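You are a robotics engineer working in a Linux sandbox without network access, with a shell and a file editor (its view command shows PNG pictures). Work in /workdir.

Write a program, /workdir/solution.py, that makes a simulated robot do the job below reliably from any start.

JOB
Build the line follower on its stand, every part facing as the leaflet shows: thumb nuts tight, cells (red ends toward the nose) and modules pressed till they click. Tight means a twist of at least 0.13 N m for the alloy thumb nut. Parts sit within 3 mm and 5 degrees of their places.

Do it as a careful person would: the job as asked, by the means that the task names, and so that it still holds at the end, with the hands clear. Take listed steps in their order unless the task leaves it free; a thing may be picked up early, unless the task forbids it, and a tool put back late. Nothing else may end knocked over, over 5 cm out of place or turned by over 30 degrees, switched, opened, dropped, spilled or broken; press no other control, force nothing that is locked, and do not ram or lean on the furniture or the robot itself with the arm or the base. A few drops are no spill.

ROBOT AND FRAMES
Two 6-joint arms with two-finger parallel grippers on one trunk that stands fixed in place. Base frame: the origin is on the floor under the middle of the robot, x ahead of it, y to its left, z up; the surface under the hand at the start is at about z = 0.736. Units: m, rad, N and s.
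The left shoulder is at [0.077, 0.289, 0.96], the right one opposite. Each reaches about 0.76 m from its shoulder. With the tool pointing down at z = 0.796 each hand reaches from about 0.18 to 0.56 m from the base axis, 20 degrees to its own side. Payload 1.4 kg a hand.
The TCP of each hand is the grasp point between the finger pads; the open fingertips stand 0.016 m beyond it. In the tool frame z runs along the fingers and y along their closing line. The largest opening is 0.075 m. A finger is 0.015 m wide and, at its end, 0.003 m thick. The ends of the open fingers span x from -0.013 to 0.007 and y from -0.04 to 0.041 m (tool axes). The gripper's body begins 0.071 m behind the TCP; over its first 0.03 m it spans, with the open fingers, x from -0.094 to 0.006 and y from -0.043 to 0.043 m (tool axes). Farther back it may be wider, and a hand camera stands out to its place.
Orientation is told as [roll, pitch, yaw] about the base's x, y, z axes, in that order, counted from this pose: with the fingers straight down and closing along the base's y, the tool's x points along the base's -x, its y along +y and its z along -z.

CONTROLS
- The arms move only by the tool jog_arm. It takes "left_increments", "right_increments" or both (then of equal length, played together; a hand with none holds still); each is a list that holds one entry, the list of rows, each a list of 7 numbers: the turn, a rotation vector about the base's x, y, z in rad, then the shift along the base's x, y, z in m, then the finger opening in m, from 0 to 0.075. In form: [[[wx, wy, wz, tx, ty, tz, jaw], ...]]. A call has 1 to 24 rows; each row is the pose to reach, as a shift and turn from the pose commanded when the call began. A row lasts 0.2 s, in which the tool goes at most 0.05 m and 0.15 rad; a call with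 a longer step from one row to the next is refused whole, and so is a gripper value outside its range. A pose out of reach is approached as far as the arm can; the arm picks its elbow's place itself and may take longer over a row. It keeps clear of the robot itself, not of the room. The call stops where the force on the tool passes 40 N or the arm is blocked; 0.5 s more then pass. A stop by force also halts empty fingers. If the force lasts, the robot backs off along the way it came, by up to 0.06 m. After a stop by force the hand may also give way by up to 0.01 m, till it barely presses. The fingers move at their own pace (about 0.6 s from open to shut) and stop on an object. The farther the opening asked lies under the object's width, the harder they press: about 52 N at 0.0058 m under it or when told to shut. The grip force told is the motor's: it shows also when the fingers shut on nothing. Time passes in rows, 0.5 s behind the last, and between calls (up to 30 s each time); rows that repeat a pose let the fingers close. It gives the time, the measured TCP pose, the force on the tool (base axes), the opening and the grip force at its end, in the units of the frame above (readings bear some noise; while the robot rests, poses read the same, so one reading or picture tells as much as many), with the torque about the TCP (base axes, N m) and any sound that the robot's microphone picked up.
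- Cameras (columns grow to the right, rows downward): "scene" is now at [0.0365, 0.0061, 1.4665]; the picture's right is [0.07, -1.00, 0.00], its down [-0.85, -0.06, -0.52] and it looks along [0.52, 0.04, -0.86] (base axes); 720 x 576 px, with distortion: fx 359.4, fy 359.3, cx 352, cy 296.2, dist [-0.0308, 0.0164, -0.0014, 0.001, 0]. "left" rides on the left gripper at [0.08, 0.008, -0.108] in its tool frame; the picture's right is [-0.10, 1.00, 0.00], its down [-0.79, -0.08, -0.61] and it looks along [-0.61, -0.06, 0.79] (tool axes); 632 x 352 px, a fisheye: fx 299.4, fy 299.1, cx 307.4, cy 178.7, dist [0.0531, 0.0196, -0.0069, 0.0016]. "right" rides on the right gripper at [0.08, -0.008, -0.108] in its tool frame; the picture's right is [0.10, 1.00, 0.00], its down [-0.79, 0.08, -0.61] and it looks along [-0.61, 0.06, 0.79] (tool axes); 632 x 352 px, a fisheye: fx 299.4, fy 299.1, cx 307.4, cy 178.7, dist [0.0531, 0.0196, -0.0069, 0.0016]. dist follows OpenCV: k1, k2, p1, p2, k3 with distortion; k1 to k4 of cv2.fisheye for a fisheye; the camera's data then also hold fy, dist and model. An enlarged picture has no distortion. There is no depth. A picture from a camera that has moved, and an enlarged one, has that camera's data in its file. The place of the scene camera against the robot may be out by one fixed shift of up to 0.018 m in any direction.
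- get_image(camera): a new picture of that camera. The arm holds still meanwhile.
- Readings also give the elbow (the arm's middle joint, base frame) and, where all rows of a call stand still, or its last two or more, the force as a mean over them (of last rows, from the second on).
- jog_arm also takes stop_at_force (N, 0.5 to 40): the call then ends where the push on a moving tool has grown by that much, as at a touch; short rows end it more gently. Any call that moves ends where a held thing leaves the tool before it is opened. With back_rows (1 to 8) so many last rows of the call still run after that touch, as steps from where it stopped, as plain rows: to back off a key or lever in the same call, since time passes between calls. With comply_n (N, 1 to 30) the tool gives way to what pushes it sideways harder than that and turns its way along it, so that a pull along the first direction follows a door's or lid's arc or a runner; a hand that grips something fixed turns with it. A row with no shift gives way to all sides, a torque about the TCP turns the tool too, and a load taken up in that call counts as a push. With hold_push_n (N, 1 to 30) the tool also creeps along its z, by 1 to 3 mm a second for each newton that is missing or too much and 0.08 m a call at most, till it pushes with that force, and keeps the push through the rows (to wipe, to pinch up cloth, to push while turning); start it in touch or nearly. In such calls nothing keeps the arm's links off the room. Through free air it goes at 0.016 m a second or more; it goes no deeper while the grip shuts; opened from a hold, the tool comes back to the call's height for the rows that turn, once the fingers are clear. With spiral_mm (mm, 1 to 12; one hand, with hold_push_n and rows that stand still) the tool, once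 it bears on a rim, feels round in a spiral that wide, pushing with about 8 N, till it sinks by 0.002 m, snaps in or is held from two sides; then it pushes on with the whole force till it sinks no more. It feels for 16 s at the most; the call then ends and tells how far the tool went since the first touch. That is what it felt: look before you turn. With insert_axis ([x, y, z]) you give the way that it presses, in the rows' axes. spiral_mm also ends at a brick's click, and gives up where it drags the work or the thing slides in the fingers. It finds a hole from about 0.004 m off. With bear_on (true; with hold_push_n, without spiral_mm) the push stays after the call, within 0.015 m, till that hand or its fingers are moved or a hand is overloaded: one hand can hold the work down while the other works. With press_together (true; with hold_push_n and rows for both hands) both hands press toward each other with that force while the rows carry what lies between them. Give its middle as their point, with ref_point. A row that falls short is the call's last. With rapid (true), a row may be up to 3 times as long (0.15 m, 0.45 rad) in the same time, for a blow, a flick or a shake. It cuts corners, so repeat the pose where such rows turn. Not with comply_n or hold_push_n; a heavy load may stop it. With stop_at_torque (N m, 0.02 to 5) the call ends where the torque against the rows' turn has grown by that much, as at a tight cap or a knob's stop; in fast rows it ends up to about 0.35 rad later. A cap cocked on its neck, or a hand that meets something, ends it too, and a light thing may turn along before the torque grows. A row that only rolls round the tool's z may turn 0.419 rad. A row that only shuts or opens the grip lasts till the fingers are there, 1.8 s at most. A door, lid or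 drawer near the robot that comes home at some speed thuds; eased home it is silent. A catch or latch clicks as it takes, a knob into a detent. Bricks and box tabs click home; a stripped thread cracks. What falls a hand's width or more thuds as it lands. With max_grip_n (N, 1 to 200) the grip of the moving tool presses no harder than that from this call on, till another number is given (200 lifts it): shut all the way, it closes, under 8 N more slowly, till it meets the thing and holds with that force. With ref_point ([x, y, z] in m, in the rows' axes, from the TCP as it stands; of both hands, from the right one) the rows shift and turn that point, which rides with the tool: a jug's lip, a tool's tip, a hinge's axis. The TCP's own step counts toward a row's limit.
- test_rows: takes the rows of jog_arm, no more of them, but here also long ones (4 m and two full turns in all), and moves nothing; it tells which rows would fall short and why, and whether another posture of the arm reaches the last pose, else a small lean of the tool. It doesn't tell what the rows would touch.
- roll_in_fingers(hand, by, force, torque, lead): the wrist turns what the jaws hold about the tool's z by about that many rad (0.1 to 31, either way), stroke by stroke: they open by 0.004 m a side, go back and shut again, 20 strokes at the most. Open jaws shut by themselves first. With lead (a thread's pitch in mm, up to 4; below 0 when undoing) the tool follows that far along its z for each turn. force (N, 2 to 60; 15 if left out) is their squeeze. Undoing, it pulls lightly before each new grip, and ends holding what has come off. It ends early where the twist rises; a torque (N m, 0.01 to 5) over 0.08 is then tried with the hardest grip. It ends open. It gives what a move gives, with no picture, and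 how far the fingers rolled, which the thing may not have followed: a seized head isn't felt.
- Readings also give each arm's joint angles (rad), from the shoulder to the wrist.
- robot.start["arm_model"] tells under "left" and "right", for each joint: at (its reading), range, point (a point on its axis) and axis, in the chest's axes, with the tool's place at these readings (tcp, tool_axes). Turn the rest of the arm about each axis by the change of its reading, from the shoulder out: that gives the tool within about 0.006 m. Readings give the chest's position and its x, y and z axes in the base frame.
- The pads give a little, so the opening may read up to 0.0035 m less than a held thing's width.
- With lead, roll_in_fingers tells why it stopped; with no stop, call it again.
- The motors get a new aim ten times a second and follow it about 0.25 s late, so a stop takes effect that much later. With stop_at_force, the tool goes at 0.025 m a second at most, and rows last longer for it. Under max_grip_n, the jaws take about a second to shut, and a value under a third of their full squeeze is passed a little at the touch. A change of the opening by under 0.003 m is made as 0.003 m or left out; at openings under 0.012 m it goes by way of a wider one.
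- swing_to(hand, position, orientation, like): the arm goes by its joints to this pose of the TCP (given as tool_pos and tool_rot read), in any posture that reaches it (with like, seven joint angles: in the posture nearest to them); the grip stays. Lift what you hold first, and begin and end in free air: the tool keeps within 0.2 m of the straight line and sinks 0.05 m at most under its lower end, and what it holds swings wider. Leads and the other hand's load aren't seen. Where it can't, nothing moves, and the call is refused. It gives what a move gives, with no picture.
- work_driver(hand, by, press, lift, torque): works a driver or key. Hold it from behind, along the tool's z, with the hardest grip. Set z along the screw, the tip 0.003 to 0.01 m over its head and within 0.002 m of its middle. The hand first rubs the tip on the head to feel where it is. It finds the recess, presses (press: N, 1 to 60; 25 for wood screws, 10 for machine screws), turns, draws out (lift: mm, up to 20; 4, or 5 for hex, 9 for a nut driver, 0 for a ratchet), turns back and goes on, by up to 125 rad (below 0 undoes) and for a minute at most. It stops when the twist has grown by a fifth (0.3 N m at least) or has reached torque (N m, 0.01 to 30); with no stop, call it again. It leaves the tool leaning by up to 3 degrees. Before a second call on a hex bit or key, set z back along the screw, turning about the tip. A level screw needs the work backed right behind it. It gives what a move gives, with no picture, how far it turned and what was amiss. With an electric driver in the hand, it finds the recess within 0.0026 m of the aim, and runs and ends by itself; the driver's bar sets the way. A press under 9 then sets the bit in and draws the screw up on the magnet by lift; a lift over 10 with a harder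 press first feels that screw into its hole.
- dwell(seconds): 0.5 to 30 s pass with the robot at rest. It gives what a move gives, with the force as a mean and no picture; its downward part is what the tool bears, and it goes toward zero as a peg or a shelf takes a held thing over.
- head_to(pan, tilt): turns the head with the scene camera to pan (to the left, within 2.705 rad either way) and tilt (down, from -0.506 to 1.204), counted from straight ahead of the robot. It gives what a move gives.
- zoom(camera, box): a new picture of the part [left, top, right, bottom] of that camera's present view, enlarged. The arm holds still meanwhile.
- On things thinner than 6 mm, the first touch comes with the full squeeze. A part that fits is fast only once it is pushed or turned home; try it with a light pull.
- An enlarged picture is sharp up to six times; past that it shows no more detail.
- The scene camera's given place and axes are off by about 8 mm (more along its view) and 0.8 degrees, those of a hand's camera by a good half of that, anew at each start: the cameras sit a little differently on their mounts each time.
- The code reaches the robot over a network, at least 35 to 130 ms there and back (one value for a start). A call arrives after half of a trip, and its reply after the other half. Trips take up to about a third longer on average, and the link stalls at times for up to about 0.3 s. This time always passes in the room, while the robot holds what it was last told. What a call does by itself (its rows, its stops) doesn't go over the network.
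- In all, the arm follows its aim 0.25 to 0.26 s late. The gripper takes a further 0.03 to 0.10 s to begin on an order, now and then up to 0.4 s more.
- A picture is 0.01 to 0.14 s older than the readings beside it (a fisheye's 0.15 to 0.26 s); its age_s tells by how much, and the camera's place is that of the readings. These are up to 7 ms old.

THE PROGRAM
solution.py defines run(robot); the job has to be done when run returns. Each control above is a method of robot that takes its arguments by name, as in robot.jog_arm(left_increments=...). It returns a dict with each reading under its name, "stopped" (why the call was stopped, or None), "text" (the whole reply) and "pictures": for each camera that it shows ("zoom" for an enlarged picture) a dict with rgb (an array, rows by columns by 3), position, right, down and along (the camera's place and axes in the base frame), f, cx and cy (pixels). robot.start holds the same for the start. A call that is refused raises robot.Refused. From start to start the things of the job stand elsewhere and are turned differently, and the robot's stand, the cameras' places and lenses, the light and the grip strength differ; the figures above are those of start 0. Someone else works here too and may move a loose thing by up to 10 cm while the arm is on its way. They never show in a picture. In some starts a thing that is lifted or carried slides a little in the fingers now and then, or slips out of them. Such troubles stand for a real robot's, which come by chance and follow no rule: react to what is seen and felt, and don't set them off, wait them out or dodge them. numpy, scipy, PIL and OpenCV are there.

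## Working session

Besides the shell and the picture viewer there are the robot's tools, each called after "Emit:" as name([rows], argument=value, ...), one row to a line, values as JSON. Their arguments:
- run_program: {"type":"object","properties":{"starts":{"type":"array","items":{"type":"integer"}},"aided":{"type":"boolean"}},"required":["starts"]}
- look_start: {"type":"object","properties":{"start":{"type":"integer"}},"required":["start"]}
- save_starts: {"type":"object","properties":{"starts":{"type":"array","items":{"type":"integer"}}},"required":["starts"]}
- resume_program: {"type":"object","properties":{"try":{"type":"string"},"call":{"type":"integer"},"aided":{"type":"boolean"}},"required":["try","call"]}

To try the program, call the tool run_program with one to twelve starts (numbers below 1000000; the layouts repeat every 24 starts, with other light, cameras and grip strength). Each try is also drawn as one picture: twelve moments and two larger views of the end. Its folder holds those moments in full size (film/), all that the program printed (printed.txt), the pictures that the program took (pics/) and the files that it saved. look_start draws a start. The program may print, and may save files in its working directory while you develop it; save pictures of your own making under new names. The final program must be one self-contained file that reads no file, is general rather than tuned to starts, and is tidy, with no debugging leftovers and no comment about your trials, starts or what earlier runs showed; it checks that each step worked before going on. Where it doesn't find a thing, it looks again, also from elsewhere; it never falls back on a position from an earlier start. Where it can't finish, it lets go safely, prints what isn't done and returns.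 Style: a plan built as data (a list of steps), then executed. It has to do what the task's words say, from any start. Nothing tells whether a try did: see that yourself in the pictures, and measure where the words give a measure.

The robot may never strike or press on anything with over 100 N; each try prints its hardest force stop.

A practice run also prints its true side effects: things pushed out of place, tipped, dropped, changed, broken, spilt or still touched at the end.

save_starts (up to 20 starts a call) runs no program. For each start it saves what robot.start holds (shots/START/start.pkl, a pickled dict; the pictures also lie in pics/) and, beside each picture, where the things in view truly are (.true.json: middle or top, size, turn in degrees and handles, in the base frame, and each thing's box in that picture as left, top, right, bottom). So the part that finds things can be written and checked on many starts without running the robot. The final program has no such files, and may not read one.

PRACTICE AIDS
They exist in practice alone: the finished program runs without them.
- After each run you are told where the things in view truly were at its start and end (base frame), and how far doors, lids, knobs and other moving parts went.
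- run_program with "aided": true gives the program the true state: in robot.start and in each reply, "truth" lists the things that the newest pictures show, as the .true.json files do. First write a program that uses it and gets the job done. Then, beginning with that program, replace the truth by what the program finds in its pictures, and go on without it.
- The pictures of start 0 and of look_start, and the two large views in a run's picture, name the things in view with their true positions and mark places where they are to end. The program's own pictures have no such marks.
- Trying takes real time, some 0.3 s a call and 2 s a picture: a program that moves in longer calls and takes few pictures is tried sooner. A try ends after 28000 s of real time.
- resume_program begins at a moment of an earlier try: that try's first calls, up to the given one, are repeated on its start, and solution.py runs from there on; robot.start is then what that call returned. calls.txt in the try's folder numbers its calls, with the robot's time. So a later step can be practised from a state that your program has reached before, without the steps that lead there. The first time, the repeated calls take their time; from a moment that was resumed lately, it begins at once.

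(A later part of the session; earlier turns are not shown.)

Emit:
run_program(starts=[53,57,63,66,67,68,76,79,80,85,86,95], aided=true)

```text
start 53: the program ran to its end; ended at 1243 s after 664 calls; force stops 0; side effects: none; picture: runs/049_start53/film.png
truly, at the start (base frame, m): drive unit middle [0.511, 0.385, 0.788], turned -87.0 degrees; drive unit middle [0.516, 0.285, 0.788], turned -87.0 degrees; clamp bar middle [0.47, 0.46, 0.771], turned -87.0 degrees; upper deck middle [0.586, -0.201, 0.773], turned -87.0 degrees; lithium cell middle [0.374, 0.367, 0.765], turned 135.0 degrees; line sensor middle [0.643, -0.069, 0.763], turned -170.0 degrees; lithium cell middle [0.607, 0.117, 0.765], turned 60.0 degrees; line sensor middle [0.45, -0.265, 0.763], turned 32.0 degrees; alloy thumb nut middle [0.636, -0.109, 0.762], turned -32.0 degrees; alloy thumb nut middle [0.366, -0.11, 0.75], turned 22.0 degrees; alloy thumb nut middle [0.526, -0.395, 0.75], turned 18.0 degrees; controller board middle [0.502, -0.226, 0.763], turned -167.0 degrees; driver module middle [0.587, -0.312, 0.765], turned -141.0 degrees; buzzer module middle [0.324, -0.287, 0.752], turned 39.0 degrees; range sensor middle [0.422, -0.366, 0.764], turned -97.0 degrees; robot chassis middle [0.508, 0.067, 0.793], turned -87.0 degrees
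truly, at the end (base frame, m): drive unit middle [0.554, -0.045, 0.792], turned 92.0 degrees; drive unit middle [0.473, -0.049, 0.792], turned -87.0 degrees; clamp bar middle [0.513, -0.047, 0.808], turned -85.0 degrees; upper deck middle [0.51, 0.054, 0.815], turned -87.0 degrees; lithium cell middle [0.492, 0.054, 0.791], turned -88.0 degrees; line sensor middle [0.532, 0.182, 0.79], turned 92.0 degrees; lithium cell middle [0.527, 0.056, 0.791], turned -87.0 degrees; line sensor middle [0.474, 0.18, 0.79], turned -88.0 degrees; alloy thumb nut middle [0.512, -0.005, 0.819], turned -63.0 degrees; alloy thumb nut middle [0.506, 0.115, 0.819], turned 0.0 degrees; alloy thumb nut middle [0.514, -0.047, 0.817], turned 69.0 degrees; controller board middle [0.51, 0.026, 0.823], turned -88.0 degrees; driver module middle [0.51, 0.056, 0.825], turned -87.0 degrees; buzzer module middle [0.508, 0.085, 0.825], turned -87.0 degrees; range sensor middle [0.505, 0.145, 0.798], turned -88.0 degrees
calls 664 sim 1243 real 2083

start 57: the program ran to its end; ended at 1764 s after 935 calls; force stops 0; side effects: none; picture: runs/049_start57/film.png
truly, at the start (base frame, m): drive unit middle [0.533, 0.276, 0.791], turned -90.0 degrees; drive unit middle [0.534, 0.176, 0.791], turned -90.0 degrees; clamp bar middle [0.495, 0.352, 0.774], turned -90.0 degrees; upper deck middle [0.584, -0.312, 0.775], turned -90.0 degrees; lithium cell middle [0.528, 0.426, 0.756], turned 21.0 degrees; line sensor middle [0.618, -0.117, 0.766], turned -115.0 degrees; lithium cell middle [0.633, 0.167, 0.768], turned -56.0 degrees; line sensor middle [0.636, -0.432, 0.766], turned -151.0 degrees; alloy thumb nut middle [0.562, -0.2, 0.765], turned 126.0 degrees; alloy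 thumb nut middle [0.406, -0.236, 0.765], turned -30.0 degrees; alloy thumb nut middle [0.329, -0.041, 0.753], turned 143.0 degrees; controller board middle [0.42, -0.457, 0.766], turned -178.0 degrees; driver module middle [0.396, -0.147, 0.768], turned -122.0 degrees; buzzer module middle [0.651, -0.341, 0.768], turned 133.0 degrees; range sensor middle [0.382, -0.301, 0.764], turned -180.0 degrees
truly, at the end (base frame, m): drive unit middle [0.477, -0.156, 0.795], turned -90.0 degrees; drive unit middle [0.559, -0.155, 0.795], turned 90.0 degrees; clamp bar middle [0.518, -0.155, 0.81], turned 92.0 degrees; upper deck middle [0.519, -0.054, 0.817], turned -90.0 degrees; lithium cell middle [0.536, -0.053, 0.794], turned -90.0 degrees; line sensor middle [0.546, 0.073, 0.792], turned 90.0 degrees; lithium cell middle [0.501, -0.054, 0.794], turned -90.0 degrees; line sensor middle [0.488, 0.072, 0.792], turned 91.0 degrees; alloy thumb nut middle [0.518, -0.113, 0.822], turned -92.0 degrees; alloy thumb nut middle [0.519, -0.155, 0.819], turned -101.0 degrees; alloy thumb nut middle [0.518, 0.007, 0.822], turned -169.0 degrees; controller board middle [0.518, -0.083, 0.825], turned -90.0 degrees; driver module middle [0.519, -0.052, 0.827], turned -89.0 degrees; buzzer module middle [0.518, -0.023, 0.827], turned -90.0 degrees; range sensor middle [0.518, 0.037, 0.801], turned -89.0 degrees
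TROUBLE the drive unit does not go into its seat
TROUBLE the drive unit does not go into its seat
calls 935 sim 1764 real 2914

start 63: the program ran to its end; ended at 1481 s after 757 calls; force stops 0; side effects: none; picture: runs/049_start63/film.png
truly, at the start (base frame, m): drive unit middle [0.491, 0.499, 0.782], turned -78.0 degrees; drive unit middle [0.511, 0.401, 0.782], turned -78.0 degrees; clamp bar middle [0.439, 0.567, 0.765], turned -79.0 degrees; upper deck middle [0.654, -0.068, 0.766], turned -79.0 degrees; lithium cell middle [0.357, 0.483, 0.759], turned -9.0 degrees; line sensor middle [0.535, 0.001, 0.757], turned -174.0 degrees; lithium cell middle [0.426, 0.376, 0.759], turned -79.0 degrees; line sensor middle [0.482, -0.147, 0.757], turned -15.0 degrees; alloy thumb nut middle [0.635, 0.154, 0.756], turned -15.0 degrees; alloy thumb nut middle [0.374, -0.043, 0.744], turned -6.0 degrees; alloy thumb nut middle [0.496, -0.276, 0.746], turned -7.0 degrees; controller board middle [0.632, -0.287, 0.745], turned -133.0 degrees; driver module middle [0.697, -0.238, 0.747], turned 9.0 degrees; buzzer module middle [0.743, -0.08, 0.759], turned -48.0 degrees; range sensor middle [0.431, -0.01, 0.751], turned -170.0 degrees; robot chassis middle [0.537, 0.185, 0.787], turned -79.0 degrees
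truly, at the end (base frame, m): drive unit middle [0.6, 0.081, 0.786], turned 101.0 degrees; drive unit middle [0.519, 0.064, 0.786], turned -78.0 degrees; clamp bar middle [0.559, 0.073, 0.801], turned -77.0 degrees; upper deck middle [0.539, 0.172, 0.808], turned -79.0 degrees; lithium cell middle [0.522, 0.169, 0.785], turned -79.0 degrees; line sensor middle [0.542, 0.302, 0.783], turned 101.0 degrees; lithium cell middle [0.556, 0.176, 0.785], turned -79.0 degrees; line sensor middle [0.485, 0.29, 0.783], turned -78.0 degrees; alloy thumb nut middle [0.527, 0.232, 0.813], turned 172.0 degrees; alloy thumb nut middle [0.559, 0.073, 0.81], turned -43.0 degrees; alloy thumb nut middle [0.551, 0.114, 0.813], turned -52.0 degrees; controller board middle [0.544, 0.144, 0.816], turned -79.0 degrees; driver module middle [0.539, 0.174, 0.818], turned -79.0 degrees; buzzer module middle [0.533, 0.203, 0.818], turned -79.0 degrees; range sensor middle [0.521, 0.261, 0.792], turned -79.0 degrees
TROUBLE the fingers do not get round the deck
TROUBLE the deck slipped out of the fingers
calls 757 sim 1481 real 2332

start 66: the program ran to its end; ended at 1457 s after 758 calls; force stops 0; side effects: none; picture: runs/049_start66/film.png
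truly, at the start (base frame, m): drive unit middle [0.469, 0.491, 0.787], turned -79.0 degrees; drive unit middle [0.488, 0.393, 0.787], turned -79.0 degrees; clamp bar middle [0.417, 0.56, 0.769], turned -79.0 degrees; upper deck middle [0.629, -0.076, 0.771], turned -79.0 degrees; lithium cell middle [0.351, 0.619, 0.751], turned -133.0 degrees; line sensor middle [0.633, 0.134, 0.761], turned -172.0 degrees; lithium cell middle [0.403, 0.368, 0.763], turned -79.0 degrees; line sensor middle [0.621, -0.236, 0.761], turned 69.0 degrees; alloy thumb nut middle [0.487, -0.041, 0.76], turned -87.0 degrees; alloy thumb nut middle [0.43, -0.071, 0.76], turned -68.0 degrees; alloy thumb nut middle [0.677, -0.194, 0.76], turned 18.0 degrees; controller board middle [0.443, -0.281, 0.749], turned -35.0 degrees; driver module middle [0.71, -0.123, 0.763], turned -165.0 degrees; buzzer module middle [0.418, -0.23, 0.751], turned -109.0 degrees; range sensor middle [0.373, 0.022, 0.75], turned 13.0 degrees; robot chassis middle [0.513, 0.177, 0.791], turned -79.0 degrees
truly, at the end (base frame, m): drive unit middle [0.575, 0.073, 0.791], turned 102.0 degrees; drive unit middle [0.494, 0.057, 0.79], turned -79.0 degrees; clamp bar middle [0.534, 0.064, 0.806], turned -77.0 degrees; upper deck middle [0.515, 0.164, 0.813], turned -79.0 degrees; lithium cell middle [0.498, 0.161, 0.789], turned -79.0 degrees; line sensor middle [0.519, 0.294, 0.788], turned -79.0 degrees; lithium cell middle [0.532, 0.168, 0.789], turned -79.0 degrees; line sensor middle [0.462, 0.283, 0.788], turned 101.0 degrees; alloy thumb nut middle [0.503, 0.223, 0.817], turned -82.0 degrees; alloy thumb nut middle [0.535, 0.064, 0.815], turned 121.0 degrees; alloy thumb nut middle [0.527, 0.106, 0.817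], turned 95.0 degrees; controller board middle [0.52, 0.136, 0.821], turned -79.0 degrees; driver module middle [0.515, 0.166, 0.823], turned -80.0 degrees; buzzer module middle [0.51, 0.195, 0.823], turned 101.0 degrees; range sensor middle [0.498, 0.253, 0.796], turned -79.0 degrees
TROUBLE the drive unit slipped out of the fingers
calls 758 sim 1457 real 2287

start 67: the program ran to its end; ended at 1510 s after 817 calls; force stops 0; side effects: none; picture: runs/049_start67/film.png
truly, at the start (base frame, m): drive unit middle [0.461, 0.467, 0.784], turned -82.0 degrees; drive unit middle [0.475, 0.368, 0.784], turned -82.0 degrees; clamp bar middle [0.413, 0.538, 0.767], turned -82.0 degrees; upper deck middle [0.59, -0.109, 0.768], turned -82.0 degrees; lithium cell middle [0.372, 0.182, 0.761], turned -124.0 degrees; line sensor middle [0.611, 0.001, 0.759], turned -172.0 degrees; lithium cell middle [0.381, 0.295, 0.761], turned -72.0 degrees; line sensor middle [0.336, 0.063, 0.747], turned 38.0 degrees; alloy thumb nut middle [0.605, 0.05, 0.758], turned -119.0 degrees; alloy thumb nut middle [0.403, -0.037, 0.758], turned 5.0 degrees; alloy thumb nut middle [0.659, -0.079, 0.758], turned 143.0 degrees; controller board middle [0.674, -0.179, 0.759], turned -93.0 degrees; driver module middle [0.494, -0.203, 0.761], turned -109.0 degrees; buzzer module middle [0.417, -0.138, 0.761], turned -149.0 degrees; range sensor middle [0.596, -0.289, 0.753], turned -96.0 degrees; robot chassis middle [0.488, 0.15, 0.789], turned -82.0 degrees
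truly, at the end (base frame, m): drive unit middle [0.545, 0.043, 0.788], turned 98.0 degrees; drive unit middle [0.464, 0.031, 0.788], turned -82.0 degrees; clamp bar middle [0.504, 0.037, 0.803], turned -84.0 degrees; upper deck middle [0.49, 0.139, 0.81], turned -82.0 degrees; lithium cell middle [0.507, 0.141, 0.787], turned -82.0 degrees; line sensor middle [0.501, 0.267, 0.785], turned -82.0 degrees; lithium cell middle [0.472, 0.136, 0.787], turned -82.0 degrees; line sensor middle [0.443, 0.259, 0.785], turned -82.0 degrees; alloy thumb nut middle [0.504, 0.037, 0.812], turned 68.0 degrees; alloy thumb nut middle [0.481, 0.198, 0.815], turned -54.0 degrees; alloy thumb nut middle [0.498, 0.079, 0.815], turned 171.0 degrees; controller board middle [0.493, 0.11, 0.818], turned -81.0 degrees; driver module middle [0.49, 0.141, 0.82], turned -82.0 degrees; buzzer module middle [0.486, 0.17, 0.82], turned -83.0 degrees; range sensor middle [0.477, 0.227, 0.794], turned -82.0 degrees
TROUBLE the drive unit does not sit right
TROUBLE the thumb nut is no longer where it was
calls 817 sim 1510 real 2478

start 68: the program ran to its end; ended at 1968 s after 1062 calls; force stops 0; side effects: none; picture: runs/049_start68/film.png
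truly, at the start (base frame, m): drive unit middle [0.472, 0.401, 0.775], turned -79.0 degrees; drive unit middle [0.49, 0.303, 0.775], turned -79.0 degrees; clamp bar middle [0.421, 0.47, 0.758], turned -80.0 degrees; upper deck middle [0.625, -0.168, 0.759], turned -80.0 degrees; lithium cell middle [0.338, 0.34, 0.752], turned -139.0 degrees; line sensor middle [0.63, 0.119, 0.75], turned 119.0 degrees; lithium cell middle [0.404, 0.279, 0.752], turned -80.0 degrees; line sensor middle [0.415, -0.251, 0.738], turned -153.0 degrees; alloy thumb nut middle [0.659, 0.024, 0.749], turned 35.0 degrees; alloy thumb nut middle [0.3, -0.251, 0.737], turned 133.0 degrees; alloy thumb nut middle [0.663, -0.384, 0.737], turned 174.0 degrees; controller board middle [0.496, -0.381, 0.738], turned -16.0 degrees; driver module middle [0.514, -0.174, 0.752], turned -180.0 degrees; buzzer module middle [0.687, -0.267, 0.752], turned 170.0 degrees; range sensor middle [0.559, -0.257, 0.751], turned -36.0 degrees; robot chassis middle [0.512, 0.086, 0.78], turned -80.0 degrees
truly, at the end (base frame, m): drive unit middle [0.574, -0.018, 0.779], turned 100.0 degrees; drive unit middle [0.493, -0.034, 0.779], turned -79.0 degrees; clamp bar middle [0.533, -0.026, 0.794], turned -78.0 degrees; upper deck middle [0.514, 0.075, 0.801], turned -79.0 degrees; lithium cell middle [0.497, 0.071, 0.778], turned -80.0 degrees; line sensor middle [0.519, 0.203, 0.776], turned -79.0 degrees; lithium cell middle [0.531, 0.077, 0.778], turned -80.0 degrees; line sensor middle [0.462, 0.193, 0.776], turned 101.0 degrees; alloy thumb nut middle [0.533, -0.026, 0.803], turned -97.0 degrees; alloy thumb nut middle [0.503, 0.133, 0.806], turned 176.0 degrees; alloy thumb nut middle [0.525, 0.015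, 0.806], turned 176.0 degrees; controller board middle [0.519, 0.046, 0.809], turned -80.0 degrees; driver module middle [0.514, 0.077, 0.812], turned -80.0 degrees; buzzer module middle [0.508, 0.105, 0.811], turned -79.0 degrees; range sensor middle [0.497, 0.163, 0.785], turned -78.0 degrees
TROUBLE the buzzer does not click
TROUBLE the fingers do not get round the driver
TROUBLE the driver does not click
TROUBLE the driver does not click
TROUBLE the driver does not click
FAILED at step 10
calls 1062 sim 1968 real 3113

start 76: the program ran to its end; ended at 1656 s after 851 calls; force stops 0; side effects: none; picture: runs/049_start76/film.png
truly, at the start (base frame, m): drive unit middle [0.498, 0.417, 0.792], turned -83.0 degrees; drive unit middle [0.51, 0.317, 0.792], turned -83.0 degrees; clamp bar middle [0.452, 0.489, 0.775], turned -83.0 degrees; upper deck middle [0.613, -0.162, 0.776], turned -83.0 degrees; lithium cell middle [0.395, 0.561, 0.757], turned 138.0 degrees; line sensor middle [0.43, 0.038, 0.767], turned -167.0 degrees; lithium cell middle [0.423, 0.299, 0.769], turned -83.0 degrees; line sensor middle [0.376, -0.014, 0.755], turned -110.0 degrees; alloy thumb nut middle [0.643, -0.054, 0.766], turned 178.0 degrees; alloy thumb nut middle [0.54, -0.364, 0.754], turned -123.0 degrees; alloy thumb nut middle [0.502, -0.262, 0.766], turned 56.0 degrees; controller board middle [0.415, -0.303, 0.755], turned 0.0 degrees; driver module middle [0.631, -0.281, 0.769], turned -55.0 degrees; buzzer module middle [0.459, -0.313, 0.769], turned 0.0 degrees; range sensor middle [0.387, -0.254, 0.756], turned -99.0 degrees
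truly, at the end (base frame, m): drive unit middle [0.57, -0.009, 0.796], turned 96.0 degrees; drive unit middle [0.489, -0.019, 0.796], turned -83.0 degrees; clamp bar middle [0.53, -0.014, 0.811], turned -87.0 degrees; upper deck middle [0.518, 0.088, 0.818], turned -84.0 degrees; lithium cell middle [0.535, 0.089, 0.795], turned -84.0 degrees; line sensor middle [0.532, 0.216, 0.793], turned 99.0 degrees; lithium cell middle [0.501, 0.085, 0.795], turned -84.0 degrees; line sensor middle [0.475, 0.209, 0.793], turned -83.0 degrees; alloy thumb nut middle [0.511, 0.147, 0.823], turned -165.0 degrees; alloy thumb nut middle [0.525, 0.028, 0.823], turned -177.0 degrees; alloy thumb nut middle [0.53, -0.014, 0.82], turned -126.0 degrees; controller board middle [0.521, 0.059, 0.826], turned -84.0 degrees; driver module middle [0.518, 0.09, 0.828], turned -85.0 degrees; buzzer module middle [0.515, 0.119, 0.828], turned 95.0 degrees; range sensor middle [0.508, 0.177, 0.802], turned -83.0 degrees
TROUBLE the drive unit has slid in the fingers
TROUBLE the buzzer does not click
calls 851 sim 1656 real 2559

start 79: the program ran to its end; ended at 2001 s after 1104 calls; force stops 0; side effects: none; picture: runs/049_start79/film.png
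truly, at the start (base frame, m): drive unit middle [0.455, 0.394, 0.78], turned -76.0 degrees; drive unit middle [0.478, 0.296, 0.78], turned -76.0 degrees; clamp bar middle [0.4, 0.46, 0.763], turned -77.0 degrees; upper deck middle [0.637, -0.168, 0.764], turned -77.0 degrees; lithium cell middle [0.355, 0.231, 0.757], turned 75.0 degrees; line sensor middle [0.641, 0.039, 0.755], turned -125.0 degrees; lithium cell middle [0.393, 0.268, 0.757], turned -77.0 degrees; line sensor middle [0.334, 0.078, 0.743], turned 69.0 degrees; alloy thumb nut middle [0.549, -0.125, 0.754], turned 1.0 degrees; alloy thumb nut middle [0.598, -0.375, 0.744], turned 79.0 degrees; alloy thumb nut middle [0.402, -0.163, 0.742], turned 131.0 degrees; controller board middle [0.603, -0.29, 0.755], turned -7.0 degrees; driver module middle [0.511, -0.377, 0.745], turned -80.0 degrees; buzzer module middle [0.464, -0.381, 0.745], turned 148.0 degrees; range sensor middle [0.658, -0.351, 0.744], turned 62.0 degrees; robot chassis middle [0.511, 0.081, 0.785], turned -77.0 degrees
truly, at the end (base frame, m): drive unit middle [0.577, -0.021, 0.784], turned 103.0 degrees; drive unit middle [0.498, -0.04, 0.784], turned -76.0 degrees; clamp bar middle [0.537, -0.031, 0.799], turned -75.0 degrees; upper deck middle [0.514, 0.068, 0.806], turned -76.0 degrees; lithium cell middle [0.496, 0.065, 0.783], turned -77.0 degrees; line sensor middle [0.512, 0.198, 0.781], turned -77.0 degrees; lithium cell middle [0.53, 0.073, 0.783], turned -76.0 degrees; line sensor middle [0.456, 0.185, 0.781], turned 103.0 degrees; alloy thumb nut middle [0.537, -0.03, 0.808], turned -165.0 degrees; alloy thumb nut middle [0.527, 0.011, 0.811], turned 74.0 degrees; alloy thumb nut middle [0.499, 0.127, 0.811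], turned -37.0 degrees; controller board middle [0.52, 0.04, 0.814], turned -78.0 degrees; driver module middle [0.514, 0.07, 0.817], turned -75.0 degrees; buzzer module middle [0.507, 0.098, 0.816], turned -74.0 degrees; range sensor middle [0.492, 0.156, 0.79], turned -77.0 degrees
TROUBLE the drive unit does not go into its seat
TROUBLE the thumb nut is no longer where it was
TROUBLE the driver does not click
TROUBLE the driver does not click
TROUBLE the driver does not click
TROUBLE the driver does not click
FAILED at step 10
calls 1104 sim 2001 real 2912

start 80: the program ran to its end; ended at 1778 s after 991 calls; force stops 0; side effects: none; picture: runs/049_start80/film.png
truly, at the start (base frame, m): drive unit middle [0.507, 0.421, 0.777], turned -84.0 degrees; drive unit middle [0.517, 0.321, 0.777], turned -84.0 degrees; clamp bar middle [0.462, 0.493, 0.76], turned -84.0 degrees; upper deck middle [0.615, -0.159, 0.761], turned -84.0 degrees; lithium cell middle [0.426, 0.56, 0.742], turned -106.0 degrees; line sensor middle [0.491, -0.077, 0.752], turned 140.0 degrees; lithium cell middle [0.43, 0.304, 0.754], turned -84.0 degrees; line sensor middle [0.674, -0.166, 0.752], turned -123.0 degrees; alloy thumb nut middle [0.611, 0.192, 0.751], turned -132.0 degrees; alloy thumb nut middle [0.422, 0.131, 0.751], turned 170.0 degrees; alloy thumb nut middle [0.431, -0.101, 0.751], turned -157.0 degrees; controller board middle [0.674, -0.347, 0.739], turned 136.0 degrees; driver module middle [0.518, -0.36, 0.739], turned -53.0 degrees; buzzer module middle [0.369, 0.043, 0.742], turned 178.0 degrees; range sensor middle [0.397, -0.228, 0.741], turned 162.0 degrees; robot chassis middle [0.522, 0.103, 0.782], turned -84.0 degrees
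truly, at the end (base frame, m): drive unit middle [0.574, -0.006, 0.781], turned 95.0 degrees; drive unit middle [0.493, -0.014, 0.781], turned -84.0 degrees; clamp bar middle [0.534, -0.01, 0.796], turned -82.0 degrees; upper deck middle [0.523, 0.091, 0.803], turned -84.0 degrees; lithium cell middle [0.506, 0.09, 0.78], turned -84.0 degrees; line sensor middle [0.539, 0.22, 0.778], turned 96.0 degrees; lithium cell middle [0.54, 0.093, 0.78], turned -84.0 degrees; line sensor middle [0.481, 0.214, 0.778], turned 96.0 degrees; alloy thumb nut middle [0.529, 0.032, 0.808], turned 137.0 degrees; alloy thumb nut middle [0.517, 0.151, 0.808], turned 175.0 degrees; alloy thumb nut middle [0.533, -0.01, 0.805], turned -57.0 degrees; controller board middle [0.526, 0.063, 0.811], turned -84.0 degrees; driver module middle [0.523, 0.093, 0.813], turned -84.0 degrees; buzzer module middle [0.519, 0.122, 0.813], turned 97.0 degrees; range sensor middle [0.514, 0.181, 0.787], turned -85.0 degrees
TROUBLE the clamp bar slipped out of the fingers
calls 991 sim 1778 real 2807

start 85: the program ran to its end; ended at 1571 s after 879 calls; force stops 0; side effects: none; picture: runs/049_start85/film.png
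truly, at the start (base frame, m): drive unit middle [0.625, 0.201, 0.79], turned -101.0 degrees; drive unit middle [0.605, 0.103, 0.79], turned -101.0 degrees; clamp bar middle [0.603, 0.283, 0.773], turned -101.0 degrees; upper deck middle [0.555, -0.385, 0.774], turned -101.0 degrees; lithium cell middle [0.437, -0.033, 0.767], turned -89.0 degrees; line sensor middle [0.434, -0.283, 0.765], turned 94.0 degrees; lithium cell middle [0.512, 0.088, 0.767], turned 65.0 degrees; line sensor middle [0.359, -0.152, 0.753], turned 131.0 degrees; alloy thumb nut middle [0.566, -0.286, 0.764], turned 103.0 degrees; alloy thumb nut middle [0.475, -0.408, 0.764], turned 96.0 degrees; alloy thumb nut middle [0.387, -0.556, 0.752], turned -94.0 degrees; controller board middle [0.507, -0.573, 0.752], turned -89.0 degrees; driver module middle [0.317, -0.515, 0.755], turned -116.0 degrees; buzzer module middle [0.368, -0.363, 0.767], turned 140.0 degrees; range sensor middle [0.337, -0.266, 0.754], turned 88.0 degrees; robot chassis middle [0.545, -0.107, 0.795], turned -101.0 degrees
truly, at the end (base frame, m): drive unit middle [0.563, -0.227, 0.794], turned 79.0 degrees; drive unit middle [0.483, -0.211, 0.794], turned -102.0 degrees; clamp bar middle [0.522, -0.219, 0.809], turned 82.0 degrees; upper deck middle [0.543, -0.119, 0.816], turned -101.0 degrees; lithium cell middle [0.56, -0.122, 0.793], turned -102.0 degrees; line sensor middle [0.596, -0.001, 0.791], turned 78.0 degrees; lithium cell middle [0.525, -0.115, 0.793], turned -101.0 degrees; line sensor middle [0.539, 0.011, 0.791], turned -102.0 degrees; alloy thumb nut middle [0.531, -0.178, 0.821], turned 58.0 degrees; alloy thumb nut middle [0.523, -0.219, 0.818], turned -24.0 degrees; alloy thumb nut middle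 [0.554, -0.06, 0.821], turned -47.0 degrees; controller board middle [0.537, -0.148, 0.824], turned -101.0 degrees; driver module middle [0.543, -0.117, 0.826], turned -101.0 degrees; buzzer module middle [0.548, -0.089, 0.827], turned 79.0 degrees; range sensor middle [0.56, -0.03, 0.8], turned -101.0 degrees
TROUBLE the range sensor is no longer where it was
TROUBLE the line sensor has slid in the fingers
TROUBLE the line sensor slipped out of the fingers
calls 879 sim 1571 real 2531

start 86: the program ran to its end; ended at 1378 s after 739 calls; force stops 0; side effects: none; picture: runs/049_start86/film.png
truly, at the start (base frame, m): drive unit middle [0.53, 0.259, 0.783], turned -92.0 degrees; drive unit middle [0.526, 0.159, 0.783], turned -92.0 degrees; clamp bar middle [0.495, 0.337, 0.765], turned -92.0 degrees; upper deck middle [0.555, -0.331, 0.767], turned -92.0 degrees; lithium cell middle [0.611, 0.275, 0.759], turned 99.0 degrees; line sensor middle [0.614, -0.244, 0.757], turned 73.0 degrees; lithium cell middle [0.437, 0.154, 0.759], turned -92.0 degrees; line sensor middle [0.396, -0.292, 0.757], turned 2.0 degrees; alloy thumb nut middle [0.407, -0.125, 0.756], turned -168.0 degrees; alloy thumb nut middle [0.324, -0.164, 0.744], turned -118.0 degrees; alloy thumb nut middle [0.64, -0.312, 0.756], turned 157.0 degrees; controller board middle [0.408, -0.48, 0.757], turned 136.0 degrees; driver module middle [0.491, -0.466, 0.759], turned -48.0 degrees; buzzer module middle [0.335, -0.313, 0.747], turned -156.0 degrees; range sensor middle [0.547, -0.506, 0.751], turned -90.0 degrees
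truly, at the end (base frame, m): drive unit middle [0.537, -0.172, 0.787], turned 88.0 degrees; drive unit middle [0.455, -0.169, 0.786], turned -92.0 degrees; clamp bar middle [0.496, -0.171, 0.802], turned 88.0 degrees; upper deck middle [0.5, -0.068, 0.809], turned -92.0 degrees; lithium cell middle [0.482, -0.068, 0.785], turned -92.0 degrees; line sensor middle [0.475, 0.058, 0.784], turned 88.0 degrees; lithium cell middle [0.517, -0.07, 0.785], turned -92.0 degrees; line sensor middle [0.533, 0.056, 0.784], turned 88.0 degrees; alloy thumb nut middle [0.502, -0.009, 0.813], turned -162.0 degrees; alloy thumb nut middle [0.495, -0.171, 0.811], turned 6.0 degrees; alloy thumb nut middle [0.497, -0.129, 0.813], turned 118.0 degrees; controller board middle [0.498, -0.097, 0.817], turned -92.0 degrees; driver module middle [0.5, -0.066, 0.819], turned -92.0 degrees; buzzer module middle [0.501, -0.037, 0.819], turned -92.0 degrees; range sensor middle [0.503, 0.021, 0.792], turned -93.0 degrees
TROUBLE the drive unit slipped out of the fingers
TROUBLE the cell is no longer where it was
calls 739 sim 1378 real 2386

start 95: the program ran to its end; ended at 1873 s after 943 calls; force stops 0; side effects: none; picture: runs/049_start95/film.png
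truly, at the start (base frame, m): drive unit middle [0.518, 0.399, 0.779], turned -89.0 degrees; drive unit middle [0.519, 0.299, 0.779], turned -89.0 degrees; clamp bar middle [0.48, 0.475, 0.761], turned -89.0 degrees; upper deck middle [0.572, -0.189, 0.763], turned -89.0 degrees; lithium cell middle [0.393, 0.357, 0.756], turned -66.0 degrees; line sensor middle [0.41, -0.03, 0.754], turned 4.0 degrees; lithium cell middle [0.613, 0.074, 0.756], turned 179.0 degrees; line sensor middle [0.397, 0.184, 0.754], turned 55.0 degrees; alloy thumb nut middle [0.418, -0.099, 0.752], turned 62.0 degrees; alloy thumb nut middle [0.438, -0.29, 0.752], turned -30.0 degrees; alloy thumb nut middle [0.385, -0.261, 0.752], turned -42.0 degrees; controller board middle [0.593, -0.307, 0.754], turned 137.0 degrees; driver module middle [0.391, -0.369, 0.744], turned 90.0 degrees; buzzer module middle [0.643, -0.191, 0.756], turned 131.0 degrees; range sensor middle [0.457, -0.36, 0.749], turned -97.0 degrees; robot chassis middle [0.504, 0.082, 0.784], turned -89.0 degrees
truly, at the end (base frame, m): drive unit middle [0.464, -0.033, 0.783], turned -89.0 degrees; drive unit middle [0.545, -0.032, 0.783], turned 90.0 degrees; clamp bar middle [0.505, -0.032, 0.798], turned -91.0 degrees; upper deck middle [0.504, 0.07, 0.805], turned -89.0 degrees; lithium cell middle [0.522, 0.07, 0.782], turned -90.0 degrees; line sensor middle [0.474, 0.195, 0.78], turned 91.0 degrees; lithium cell middle [0.487, 0.069, 0.782], turned -90.0 degrees; line sensor middle [0.532, 0.196, 0.78], turned 91.0 degrees; alloy thumb nut middle [0.505, -0.032, 0.807], turned 56.0 degrees; alloy thumb nut middle [0.504, 0.13, 0.809], turned -49.0 degrees; alloy thumb nut middle [0.505, 0.01, 0.809], turned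 83.0 degrees; controller board middle [0.504, 0.041, 0.813], turned -90.0 degrees; driver module middle [0.504, 0.072, 0.815], turned -90.0 degrees; buzzer module middle [0.504, 0.101, 0.815], turned -88.0 degrees; range sensor middle [0.504, 0.16, 0.789], turned -90.0 degrees
TROUBLE the drive unit slipped out of the fingers
TROUBLE the buzzer is no longer where it was
TROUBLE the driver does not click
TROUBLE the driver does not click
calls 943 sim 1873 real 3063
```

```bash
cd /workdir/dev; ./V $(ls ../runs | grep ^049) 2>&1 | cut -c1-220; for r in 79 95; do echo == $r; ./L 049_start$r 130 | awk '/STEP 10/,/STEP 11/' | grep -E "start |stop |dipped|seen|rubbed|pressed|prodded|TROUBLE|located|SOUND|TRUTH" | head -44; done
```

```text
049_start53 15 chassis [1. 0. 0.] 0.0 0 clamp bar [-0.  -0.9  0. ] y2 t0;
049_start57 15 chassis [0. 1. 0.] 0.0 0
049_start63 15 chassis [-1.  0.  0.] 0.0 0
049_start66 15 chassis [ 0. -1.  0.] 0.0 0
049_start67 15 chassis [0. 0. 0.] 0.0 0 clamp bar [ 0.4 -0.1 -0.3] y-2 t0;
049_start68 15 chassis [0. 0. 0.] 1.0 0
049_start76 15 chassis [ 0. -1.  0.] 0.0 0 clamp bar [ 0.1  0.1 -0.3] y-4 t0; far line sensor [-0.  -0.6 -0.1] y2 t0;
049_start79 15 chassis [0. 0. 0.] 1.0 0 buzzer [ 0.9  0.8 -0.1] y2 t0; driver [0.8 1.  1. ] y1 t0;
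049_start80 15 chassis [0. 1. 0.] 0.0 0 clamp bar [ 0.   0.3 -0.3] y2 t0;
049_start85 15 chassis [0. 0. 0.] 0.0 0 clamp bar [ 0.2 -0.9 -0.3] y3 t0;
049_start86 15 chassis [0. 0. 0.] 0.0 0
049_start95 15 chassis [0. 0. 0.] -1.0 0
== 79
[782 1478s] start driver 9.77 right width 28.0 44.0 skew 0.0 along [-0.2 -0.01 -0.98] tip [-1.85 0. 4.55] 253
[791 1502s] stop 8.69 False [170. -210. -3.] tilt 0.0 along [-0.08 -0.16 -0.98] 44.0
[796 1511s] start driver 4.66 left width 28.0 44.0 skew 0.0 along [0.17 0.3 -0.94] tip [0.77 0. 4.26] 253
[809 1532s] stop 3.75 True [10.53 0.22 68.5] tilt 0.0 along [0.35 -0. -0.94] 44.0
[815 1541s] dipped [-0.24 1.4 -0.2 0.09 -0.2 1.24] gate 4 [-2.71 -4.71 1.22]
[816 1541s] seen [-0.26 1.29 -0.23 0.02 -0.35 1.24]
[820 1547s] located driver 0.9 [-0.09 -0.74 -0.84 -0.12 -0.53 -1.36]
[823 1553s] prodded 20 0 [0.11 0.32 -0.09 -0.37 1.46 -0.98] [0.73 -0.4 1.1]
[824 1556s] prodded 27 0 [-0.25 0.33 -0.1 -0.08 0.73 1.52] [-4.52 -4.11 -1.48]
[825 1560s] prodded 33 0 [-0.81 -0.03 -0.12 2.15 0.37 -0.82] [-0.07 -0.28 -0.4]
[826 1563s] prodded 33 0 [-1.09 0.14 -0.07 2.14 0.62 -0.88] [-2.32 -3.13 -0.16]
[827 1564s] TROUBLE the driver does not click
[827 1564s] start driver 4.56 left width 28.0 44.0 skew 0.0 along [0.35 -0.01 -0.94] tip [1.97 0. 0.97] 1
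[830 1567s] located driver 0.79 [0.17 1.84 1.52 0.14 0.25 0.68]
[836 1575s] stop 3.44 True [10.53 0.22 68.5] tilt 0.0 along [0.34 -0. -0.94] 44.0
[848 1590s] dipped [-0.46 0.17 -0.17 0.35 -0.12 4.56] gate 4 [-0.66 -0.58 1.49]
[849 1590s] seen [-0.38 0.24 -0.07 0.16 -0.21 4.8]
[851 1595s] rubbed [0.17 -0.16 -0.22 -0.4 0.59 1.7]
[856 1602s] located driver 0.89 [-0.09 -0.57 -0.62 0.08 -0.06 -1.46]
[861 1611s] prodded 20 0 [0.33 -0.13 -0.04 1.6 1.07 1.56] [1.55 -0.4 0.8]
[862 1614s] prodded 27 0 [0.21 -0.01 0.04 1.68 1.32 1.76] [4.21 3.68 1.07]
[863 1617s] prodded 33 0 [-0.04 0.26 0.25 1.58 1.3 1.86] [5.08 3.46 1.67]
[864 1620s] prodded 33 0 [-0.11 0.33 0.45 1.53 1.31 1.76] [0.39 -0.11 0.8]
[865 1622s] TROUBLE the driver does not click
[865 1622s] start driver 4.55 left width 28.0 44.0 skew 0.0 along [0.35 -0. -0.94] tip [1.97 0. 0.97] 1
[868 1624s] located driver 0.76 [0.14 1.56 2.36 -0.05 -0.2 0.77]
[876 1635s] stop 3.38 True [10.53 0.22 68.5] tilt 0.0 along [0.33 -0. -0.94] 44.0
[889 1651s] dipped [-0.43 0.29 -0.35 0.18 -0.3 2.91] gate 4 [-1.96 -2.54 2.05]
[890 1651s] seen [-0.24 0.14 -0.34 -0.06 -0.27 2.98]
[895 1659s] located driver 0.9 [-0.3 0.16 -0.21 0.29 -0.05 -0.75]
[899 1667s] prodded 20 0 [0.6 -0.28 0.22 -0.09 2.35 0.62] [-0.54 1.56 0.92]
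[900 1670s] prodded 27 0 [0.6 -0.03 0.02 -0.42 2.82 1.17] [2.14 4.89 2.38]
[901 1673s] prodded 33 0 [0.81 0.45 -0.02 -1.62 3.7 1.05] [2.29 2.59 2.05]
[902 1676s] prodded 33 0 [1.04 0.5 -0.43 -2.05 3.74 0.83] [1.47 1.78 1.33]
[903 1678s] TROUBLE the driver does not click
[903 1678s] start driver 4.72 left width 28.0 44.0 skew 0.0 along [0.34 -0.01 -0.94] tip [1.97 0. 0.97] 1
[906 1681s] located driver 0.77 [0.45 1.11 0.04 -0.17 -0.09 0.16]
[912 1690s] stop 3.45 True [10.53 0.22 68.5] tilt 0.0 along [0.34 -0. -0.94] 44.0
[921 1701s] dipped [-0.35 0.48 0.3 -0.03 0.01 1.5] gate 4 [-2.66 -2.86 1.15]
[922 1701s] seen [-0.27 0.63 0.33 -0.17 -0.32 1.51]
[927 1708s] located driver 0.83 [0.43 0.68 -0.51 0.17 0.32 -1.]
[931 1715s] prodded 20 0 [-0.12 0.14 0.22 -0.17 0.85 -0.23] [-2.44 -2.37 -0.84]
[932 1718s] prodded 27 0 [-0. 0.18 0.29 0.75 2.24 -0.52] [0.99 1.06 1.92]
[933 1722s] prodded 33 0 [-0.08 0.26 0.3 0.75 2.23 -0.35] [-0.39 -0.75 1.59]
== 95
[655 1397s] start driver 9.0 right width 28.0 44.0 skew 0.0 along [-0.17 -0. -0.98] tip [1.85 0. 4.55] 253
[666 1420s] stop 7.87 False [20. -210. -3.] tilt 0.0 along [0.09 -0.13 -0.99] 44.0
[671 1430s] start driver 3.98 left width 20.0 36.0 skew 0.0 along [0.15 0.09 -0.98] tip [0. -5.72 4.2] 253
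[680 1445s] stop 1.16 True [9.44 0.15 68.5] tilt 0.0 along [0. 0.18 -0.98] 30.0
[686 1454s] dipped [-0.52 0.53 -0.47 -0.09 0.34 0.86] gate 4 [-2.74 -6.29 0.59]
[687 1454s] seen [-0.45 0.39 -0.34 -0.16 -0.25 1.08]
[691 1459s] located driver 0.94 [-0.21 0.15 -0.46 -0.09 -0.37 -0.72]
[695 1466s] prodded 20 0 [0.42 0.17 0.03 -0.28 2.54 1.86] [-0.13 -3.99 -0.67]
[696 1469s] prodded 27 0 [0.07 0.33 -0.13 -0.47 2.3 0.79] [-0.82 -2.78 -0.95]
[697 1472s] prodded 33 0 [0.03 0.37 -0.28 -0.12 2.68 0.56] [-0.3 0.17 1.5]
[698 1475s] prodded 33 0 [0.05 0.39 -0.43 -0.06 3.04 0.45] [0.41 0.57 1.51]
[699 1477s] TROUBLE the driver does not click
[699 1477s] start driver 4.05 left width 20.0 30.0 skew 0.0 along [-0. 0.17 -0.99] tip [0. -5.11 0.76] 1
[702 1479s] located driver 0.92 [-0.35 -0.14 -1.48 -0.04 0.02 -0.1]
[707 1486s] stop 0.95 True [9.44 0.15 68.5] tilt 0.0 along [-0.02 0.16 -0.99] 30.0
[713 1493s] dipped [-0.57 0.17 -0.24 -0.14 0.32 1.56] gate 4 [-0.41 -2.33 1.86]
[714 1493s] seen [-0.52 0.16 -0.38 -0.29 0.51 1.54]
[719 1501s] located driver 0.86 [0.54 0.77 -0.02 0.11 -0.1 -0.86]
[722 1507s] prodded 20 0 [0.52 -0.22 0.13 0.93 2.94 0.06] [-1.42 -2.7 0.75]
[723 1510s] prodded 27 0 [0.43 -0.16 0.14 0.96 3. 0.16] [-1.92 -2.79 0.25]
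[724 1514s] prodded 33 0 [0.47 -0.18 0.14 1.12 3.24 0.19] [1.2 0.17 1.1]
[725 1518s] prodded 33 0 [0.46 -0.25 0.13 1.28 3.17 0.24] [0.8 -0.13 1.4]
[726 1519s] TROUBLE the driver does not click
[726 1519s] start driver 4.32 left width 20.0 30.0 skew 0.0 along [-0.01 0.18 -0.98] tip [0. -5.11 0.76] 1
[729 1522s] located driver 0.92 [-1. -0.71 -1.97 -0.07 -0.13 -0.02]
[736 1532s] stop 1.46 True [9.44 0.15 68.5] tilt 0.0 along [0.01 0.2 -0.98] 30.0
[744 1542s] dipped [-0.34 0.24 -0.42 0.07 0.54 2.17] gate 4 [-1.33 -4.02 1.73]
[745 1542s] seen [-0.48 0.31 -0.45 -0.16 0.36 1.74]
[750 1548s] located driver 0.82 [0.19 -0.81 0. -0.79 0.51 -1.68]
[754 1556s] prodded 20 0 [0.23 0.07 0.16 -0. 1.52 0.9] [0.92 1.87 1.23]
[755 1559s] prodded 27 0 [0.37 0.29 -0.1 -0.54 1.77 1.02] [0.02 2.08 1.24]
[756 1563s] prodded 33 0 [0.27 0.61 -0.55 -1.25 1.39 0.69] [0.31 1.47 1.73]
[757 1566s] SOUND heard: snap None
[757 1566s] prodded 33 1 [0.12 1.01 -1.09 -1.1 -0.36 -0.09] [-0.11 -1.82 0.87]
[759 1568s] located driver 0.86 [0.32 -0.75 -0.88 -0.56 0.56 -1.06]
[759 1568s] TRUTH drive [9.5 -0.2 68.5] y-1 t0 chass [0.5 -0.1 37.5] y-1 t0
```

```bash
cd /workdir/dev; sed -n 1,158p src/c_kit.py
```

```text
# ----------------------------------------------------------------------------
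# The kit (mm). The board's frame has its origin under the middle of the chassis,
# x toward the tail, y away from the robot and z up from the board's top.
# ----------------------------------------------------------------------------

BOARD_LOW, BOARD_HIGH = np.array([-428.5, -129.8]) * MM, np.array([430.7, 359.2]) * MM
TABLE = -12 * MM
PLATE = 24
DECK_TOP = 57
SOCKET_BASE = 2.5
SOCKETS = {"line sensor": (11, 18), "range sensor": (11, 24), "buzzer": (11, 13),
           "driver": (15.2, 20), "controller": (15.2, 38)}
SIDES = (-1, 1)


def over_board(points):
    return np.all((points[..., :2] > BOARD_LOW) & (points[..., :2] < BOARD_HIGH), axis=-1)


def socket(kind, x, y, z):
    spacing, length = SOCKETS[kind]
    rows = [block(x + side * spacing / 2, y, 2.54, length, z, z + SOCKET_BASE, "black") for side in SIDES]
    return rows + [block(x, y, spacing - 3.7, 0.7 * length, z, z + 6, "black")]


def stud(x, low, high):
    return [rod("z", x, 0, 2.5, low, high - 0.8, "steel", sides=12),
            rod("z", x, 0, 2.5, high - 0.8, high, "white", sides=12, taper=0.68)]


def chassis():
    z = PLATE
    pieces = [block(-98, 0, 72, 92, z - 4, z, "grey"), block(16, 0, 156, 72, z - 4, z, "grey"),
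              block(114, 0, 40, 119.6, z - 4, z, "grey"), *socket("range sensor", -78.1, 0, z), *stud(114, z, 66)]
    for x in (-48, 72):
        pieces += [rod("z", x, 0, 6.55, z, 54, "brass", sides=6, phase=np.pi / 6), *stud(x, 54, 68)]
    for side in SIDES:
        y = 17.5 * side
        pieces += [*socket("line sensor", -114.1, 29 * side, z),
                   block(-22.6, y, 2.9, 15.8, z, z + 16.9, "red"), block(46.6, y, 2.9, 15.8, z, z + 16.9, "black"),
                   block(12, y, 50, 8, z, z + 1.9, "black"),
                   block(-32.3, y + 0.8, 8, 1.85, z, z + 0.2, "pink"), block(-32.3, y + 0.8, 1.85, 8, z, z + 0.2, "pink"),
                   block(114, 6.35 * side, 33.8, 2.4, z, z + 12.3, "grey"),
                   block(114, 60.9 * side, 33.8, 1.9, z, z + 7.5, "grey")]
        for other in SIDES:
            pieces += [block(x, y + 11.1 * other, 5.8, 2.8, z, z + 11.9, "black") for x in (-12, 36)]
            pieces += [block(114 + 15 * other, 34 * side, 3.9, 43.9, z, z + 14.3, "grey"),
                       block(114 + 11.25 * other, 4.3 * side, 3.3, 6.3, z, z + 30.8, "grey")]
    return pieces


def leaflet():
    foot = np.array([157.5, 5.3])
    up, back = np.array([0.497, 0.868]) * 283, np.array([0.868, -0.497]) * 2
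    return prism("x", [foot, foot + back, foot + back + up, foot + up], -209.2, 211, "white")


def bench():
    """The board with all that is fixed to it."""
    middle, size = (BOARD_LOW + BOARD_HIGH) / 2 / MM, (BOARD_HIGH - BOARD_LOW) / MM
    pieces = [block(*middle, *size, -12, 0, "wood"), block(0, 7, 1260, 785, -40, -12, "table", edges=False),
              leaflet(), block(1, -114, 120, 16, 0, 0.3, "white"),
              block(-72, 0, 76, 80, 0, PLATE - 4, "cream"), block(98, 0, 64, 80, 0, PLATE - 4, "cream")]
    for side in SIDES:
        pieces += [block(x, 39.8 * side, 17.4, 6.4, 0, 27.8, "cream") for x in (-52.9, 84.7)]
        pieces += [block(-394, -20 + 22 * side, 32, 7.8, 0, 12, "wood"), block(271.2 + 40 * side, 65, 8, 44, 0, 12, "wood")]
        pieces += [block(x + 15.7 * side, 24.8, 6.6, 43, 0, 26.7, "cream") for x in (-317.1, -217.1)]
        pieces += [block(x, -70 + 11.1 * side, 6, 2.8, 0, 6.2, "cream") for x in (-338.5, -298.5, -228.5, -188.5)]
    return pieces + [block(x, 24.8, 31, 43, 0, 20, "cream") for x in (-317.1, -217.1)]


def drive_unit():
    """Its origin is on the axis at the motor's inner end; the wheel lies toward -y."""
    return [rod("y", 0, 0, 12.3, -4.5, 0, "black"), rod("y", 0, 0, 12.3, -30.4, -4.5, "white"),
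            rod("y", 0, 0, 12.3, -50.6, -30.4, "yellow"), rod("y", 0, 0, 2, -57.5, -50.6, "steel", sides=8, edges=False),
            rod("y", 0, 0, 30.05, -61.5, -57.5, "black", sides=36, taper=0.962),
            rod("y", 0, 0, 30.05, -61.5, -65.5, "black", sides=36, taper=0.962),
            rod("y", 0, 0, 25, -65.52, -57.48, "yellow", sides=36)]


def clamp_bar():
    return [block(0, 0, 18, 84, 0, 6, "red"), rod("z", 0, 0, 3.3, -0.02, 6.02, "maroon", sides=16)]


def thumb_nut():
    return [rod("z", 0, 0, 8.75, 3, 12, "steel"), rod("z", 0, 0, 5.55, 0, 3, "steel"),
            rod("z", 0, 0, 2.75, -0.02, 12.02, "bore", sides=16)]


def cell():
    return [rod("x", 0, 0, 9, -23.6, 32.5, "green"), rod("x", 0, 0, 9, -31.3, -23.6, "red"),
            rod("x", 0, 0, 3.9, -33, -31.3, "steel", sides=12)]


def deck():
    return [block(0, 0, 148, 58, 0, 3, "white"), block(0, 0, 110, 20, 0.02, 1, "white", edges=False),
            *[rod("z", 60 * side, 0, 3.2, -0.02, 3.02, "bore", sides=16) for side in SIDES],
            *socket("buzzer", -31, 0, 3), *socket("driver", -2, 0, 3), *socket("controller", 29, 0, 3),
            prism("z", [(-71.2, -20.8), (-62, -26.8), (-62, -14.8)], 3, 3.05, "red"),
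            block(-55.5, -20.8, 13, 4.8, 3, 3.05, "red")]


def module(kind, width, length, colour):
    """A circuit board, 8.5 to 10.1 mm high, on two socket strips."""
    spacing, strip = SOCKETS[kind]
    return [block(0, 0, width, length, 8.5, 10.1, colour),
            *[block(side * spacing / 2, 0, 2.54, strip, 0, 8.5, "black") for side in SIDES]]


def line_sensor():
    return [*module("line sensor", 16, 24, "purple"), block(0, 0, 7, 9, 10.1, 14.1, "black"),
            *[block(0, 8.6 * side, 5, 2, 10.1, 11.3, "white") for side in SIDES]]


def controller():
    return [*module("controller", 18, 45, "blue"), block(0, 3.1, 8.6, 8.6, 10.1, 11.1, "black"),
            block(0, 14.4, 4, 3, 10.1, 12.1, "white"), block(0, -19.5, 8, 8, 10.1, 13.6, "steel")]


def driver():
    return [*module("driver", 20, 28, "red"), block(0, -4, 8, 7, 10.1, 11.2, "black"),
            block(0, 9.1, 16, 7, 10.1, 18, "green")]


def buzzer():
    return [*module("buzzer", 16, 16, "orange"), rod("z", 0, 0, 6, 10.1, 18.1, "black"),
            rod("z", 0, 0, 1, 18.1, 18.2, "white", sides=8)]


def range_sensor():
    return [*module("range sensor", 16, 28, "teal"), block(3.9, 0, 1.6, 45, 10.1, 30.9, "teal"),
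            *[rod("x", 13 * side, 20.5, 8, -8.2, 3.1, "steel") for side in SIDES]]


SOLIDS = {"drive unit": Solid(drive_unit()), "clamp bar": Solid(clamp_bar()), "thumb nut": Solid(thumb_nut()),
          "cell": Solid(cell()), "deck": Solid(deck()), "buzzer": Solid(buzzer()), "driver": Solid(driver()),
          "controller": Solid(controller()), "range sensor": Solid(range_sensor()), "line sensor": Solid(line_sensor())}
BENCH, CHASSIS = Solid(bench()), Solid(chassis())

# The parts that wait on rests of the bench, and where the rests hold them.
RESTS = [("drive unit", shift(-0.2171, 0.0504, 0.0325)), ("drive unit", shift(-0.3171, 0.0504, 0.0325)),
         ("clamp bar", shift(-0.394, -0.020, 0.012)), ("deck", shift(0.2712, 0.065, 0.012))]


LOOSE = ["cell"] * 2 + ["thumb nut"] * 3 + ["line sensor"] * 2 + ["buzzer", "driver", "controller", "range sensor"]
WEIGHTS = {"drive unit": 0.7, "cell": 0.45, "deck": 0.35}


def spins(axis, count):
    return frame(rot_axis(axis, np.arange(count) * 2 * np.pi / count))


# The motions that leave a part looking and working the same.
SYMMETRIES = {kind: spins(2, 1) for kind in SOLIDS} | {
    "thumb nut": spins(2, 24), "cell": spins(0, 36), "drive unit": spins(1, 36),
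    "line sensor": spins(2, 2), "buzzer": spins(2, 2),
    "clamp bar": np.vstack([spins(2, 2), spins(2, 2) @ frame(rot_y(np.pi), (0, 0, 0.006))])}
```

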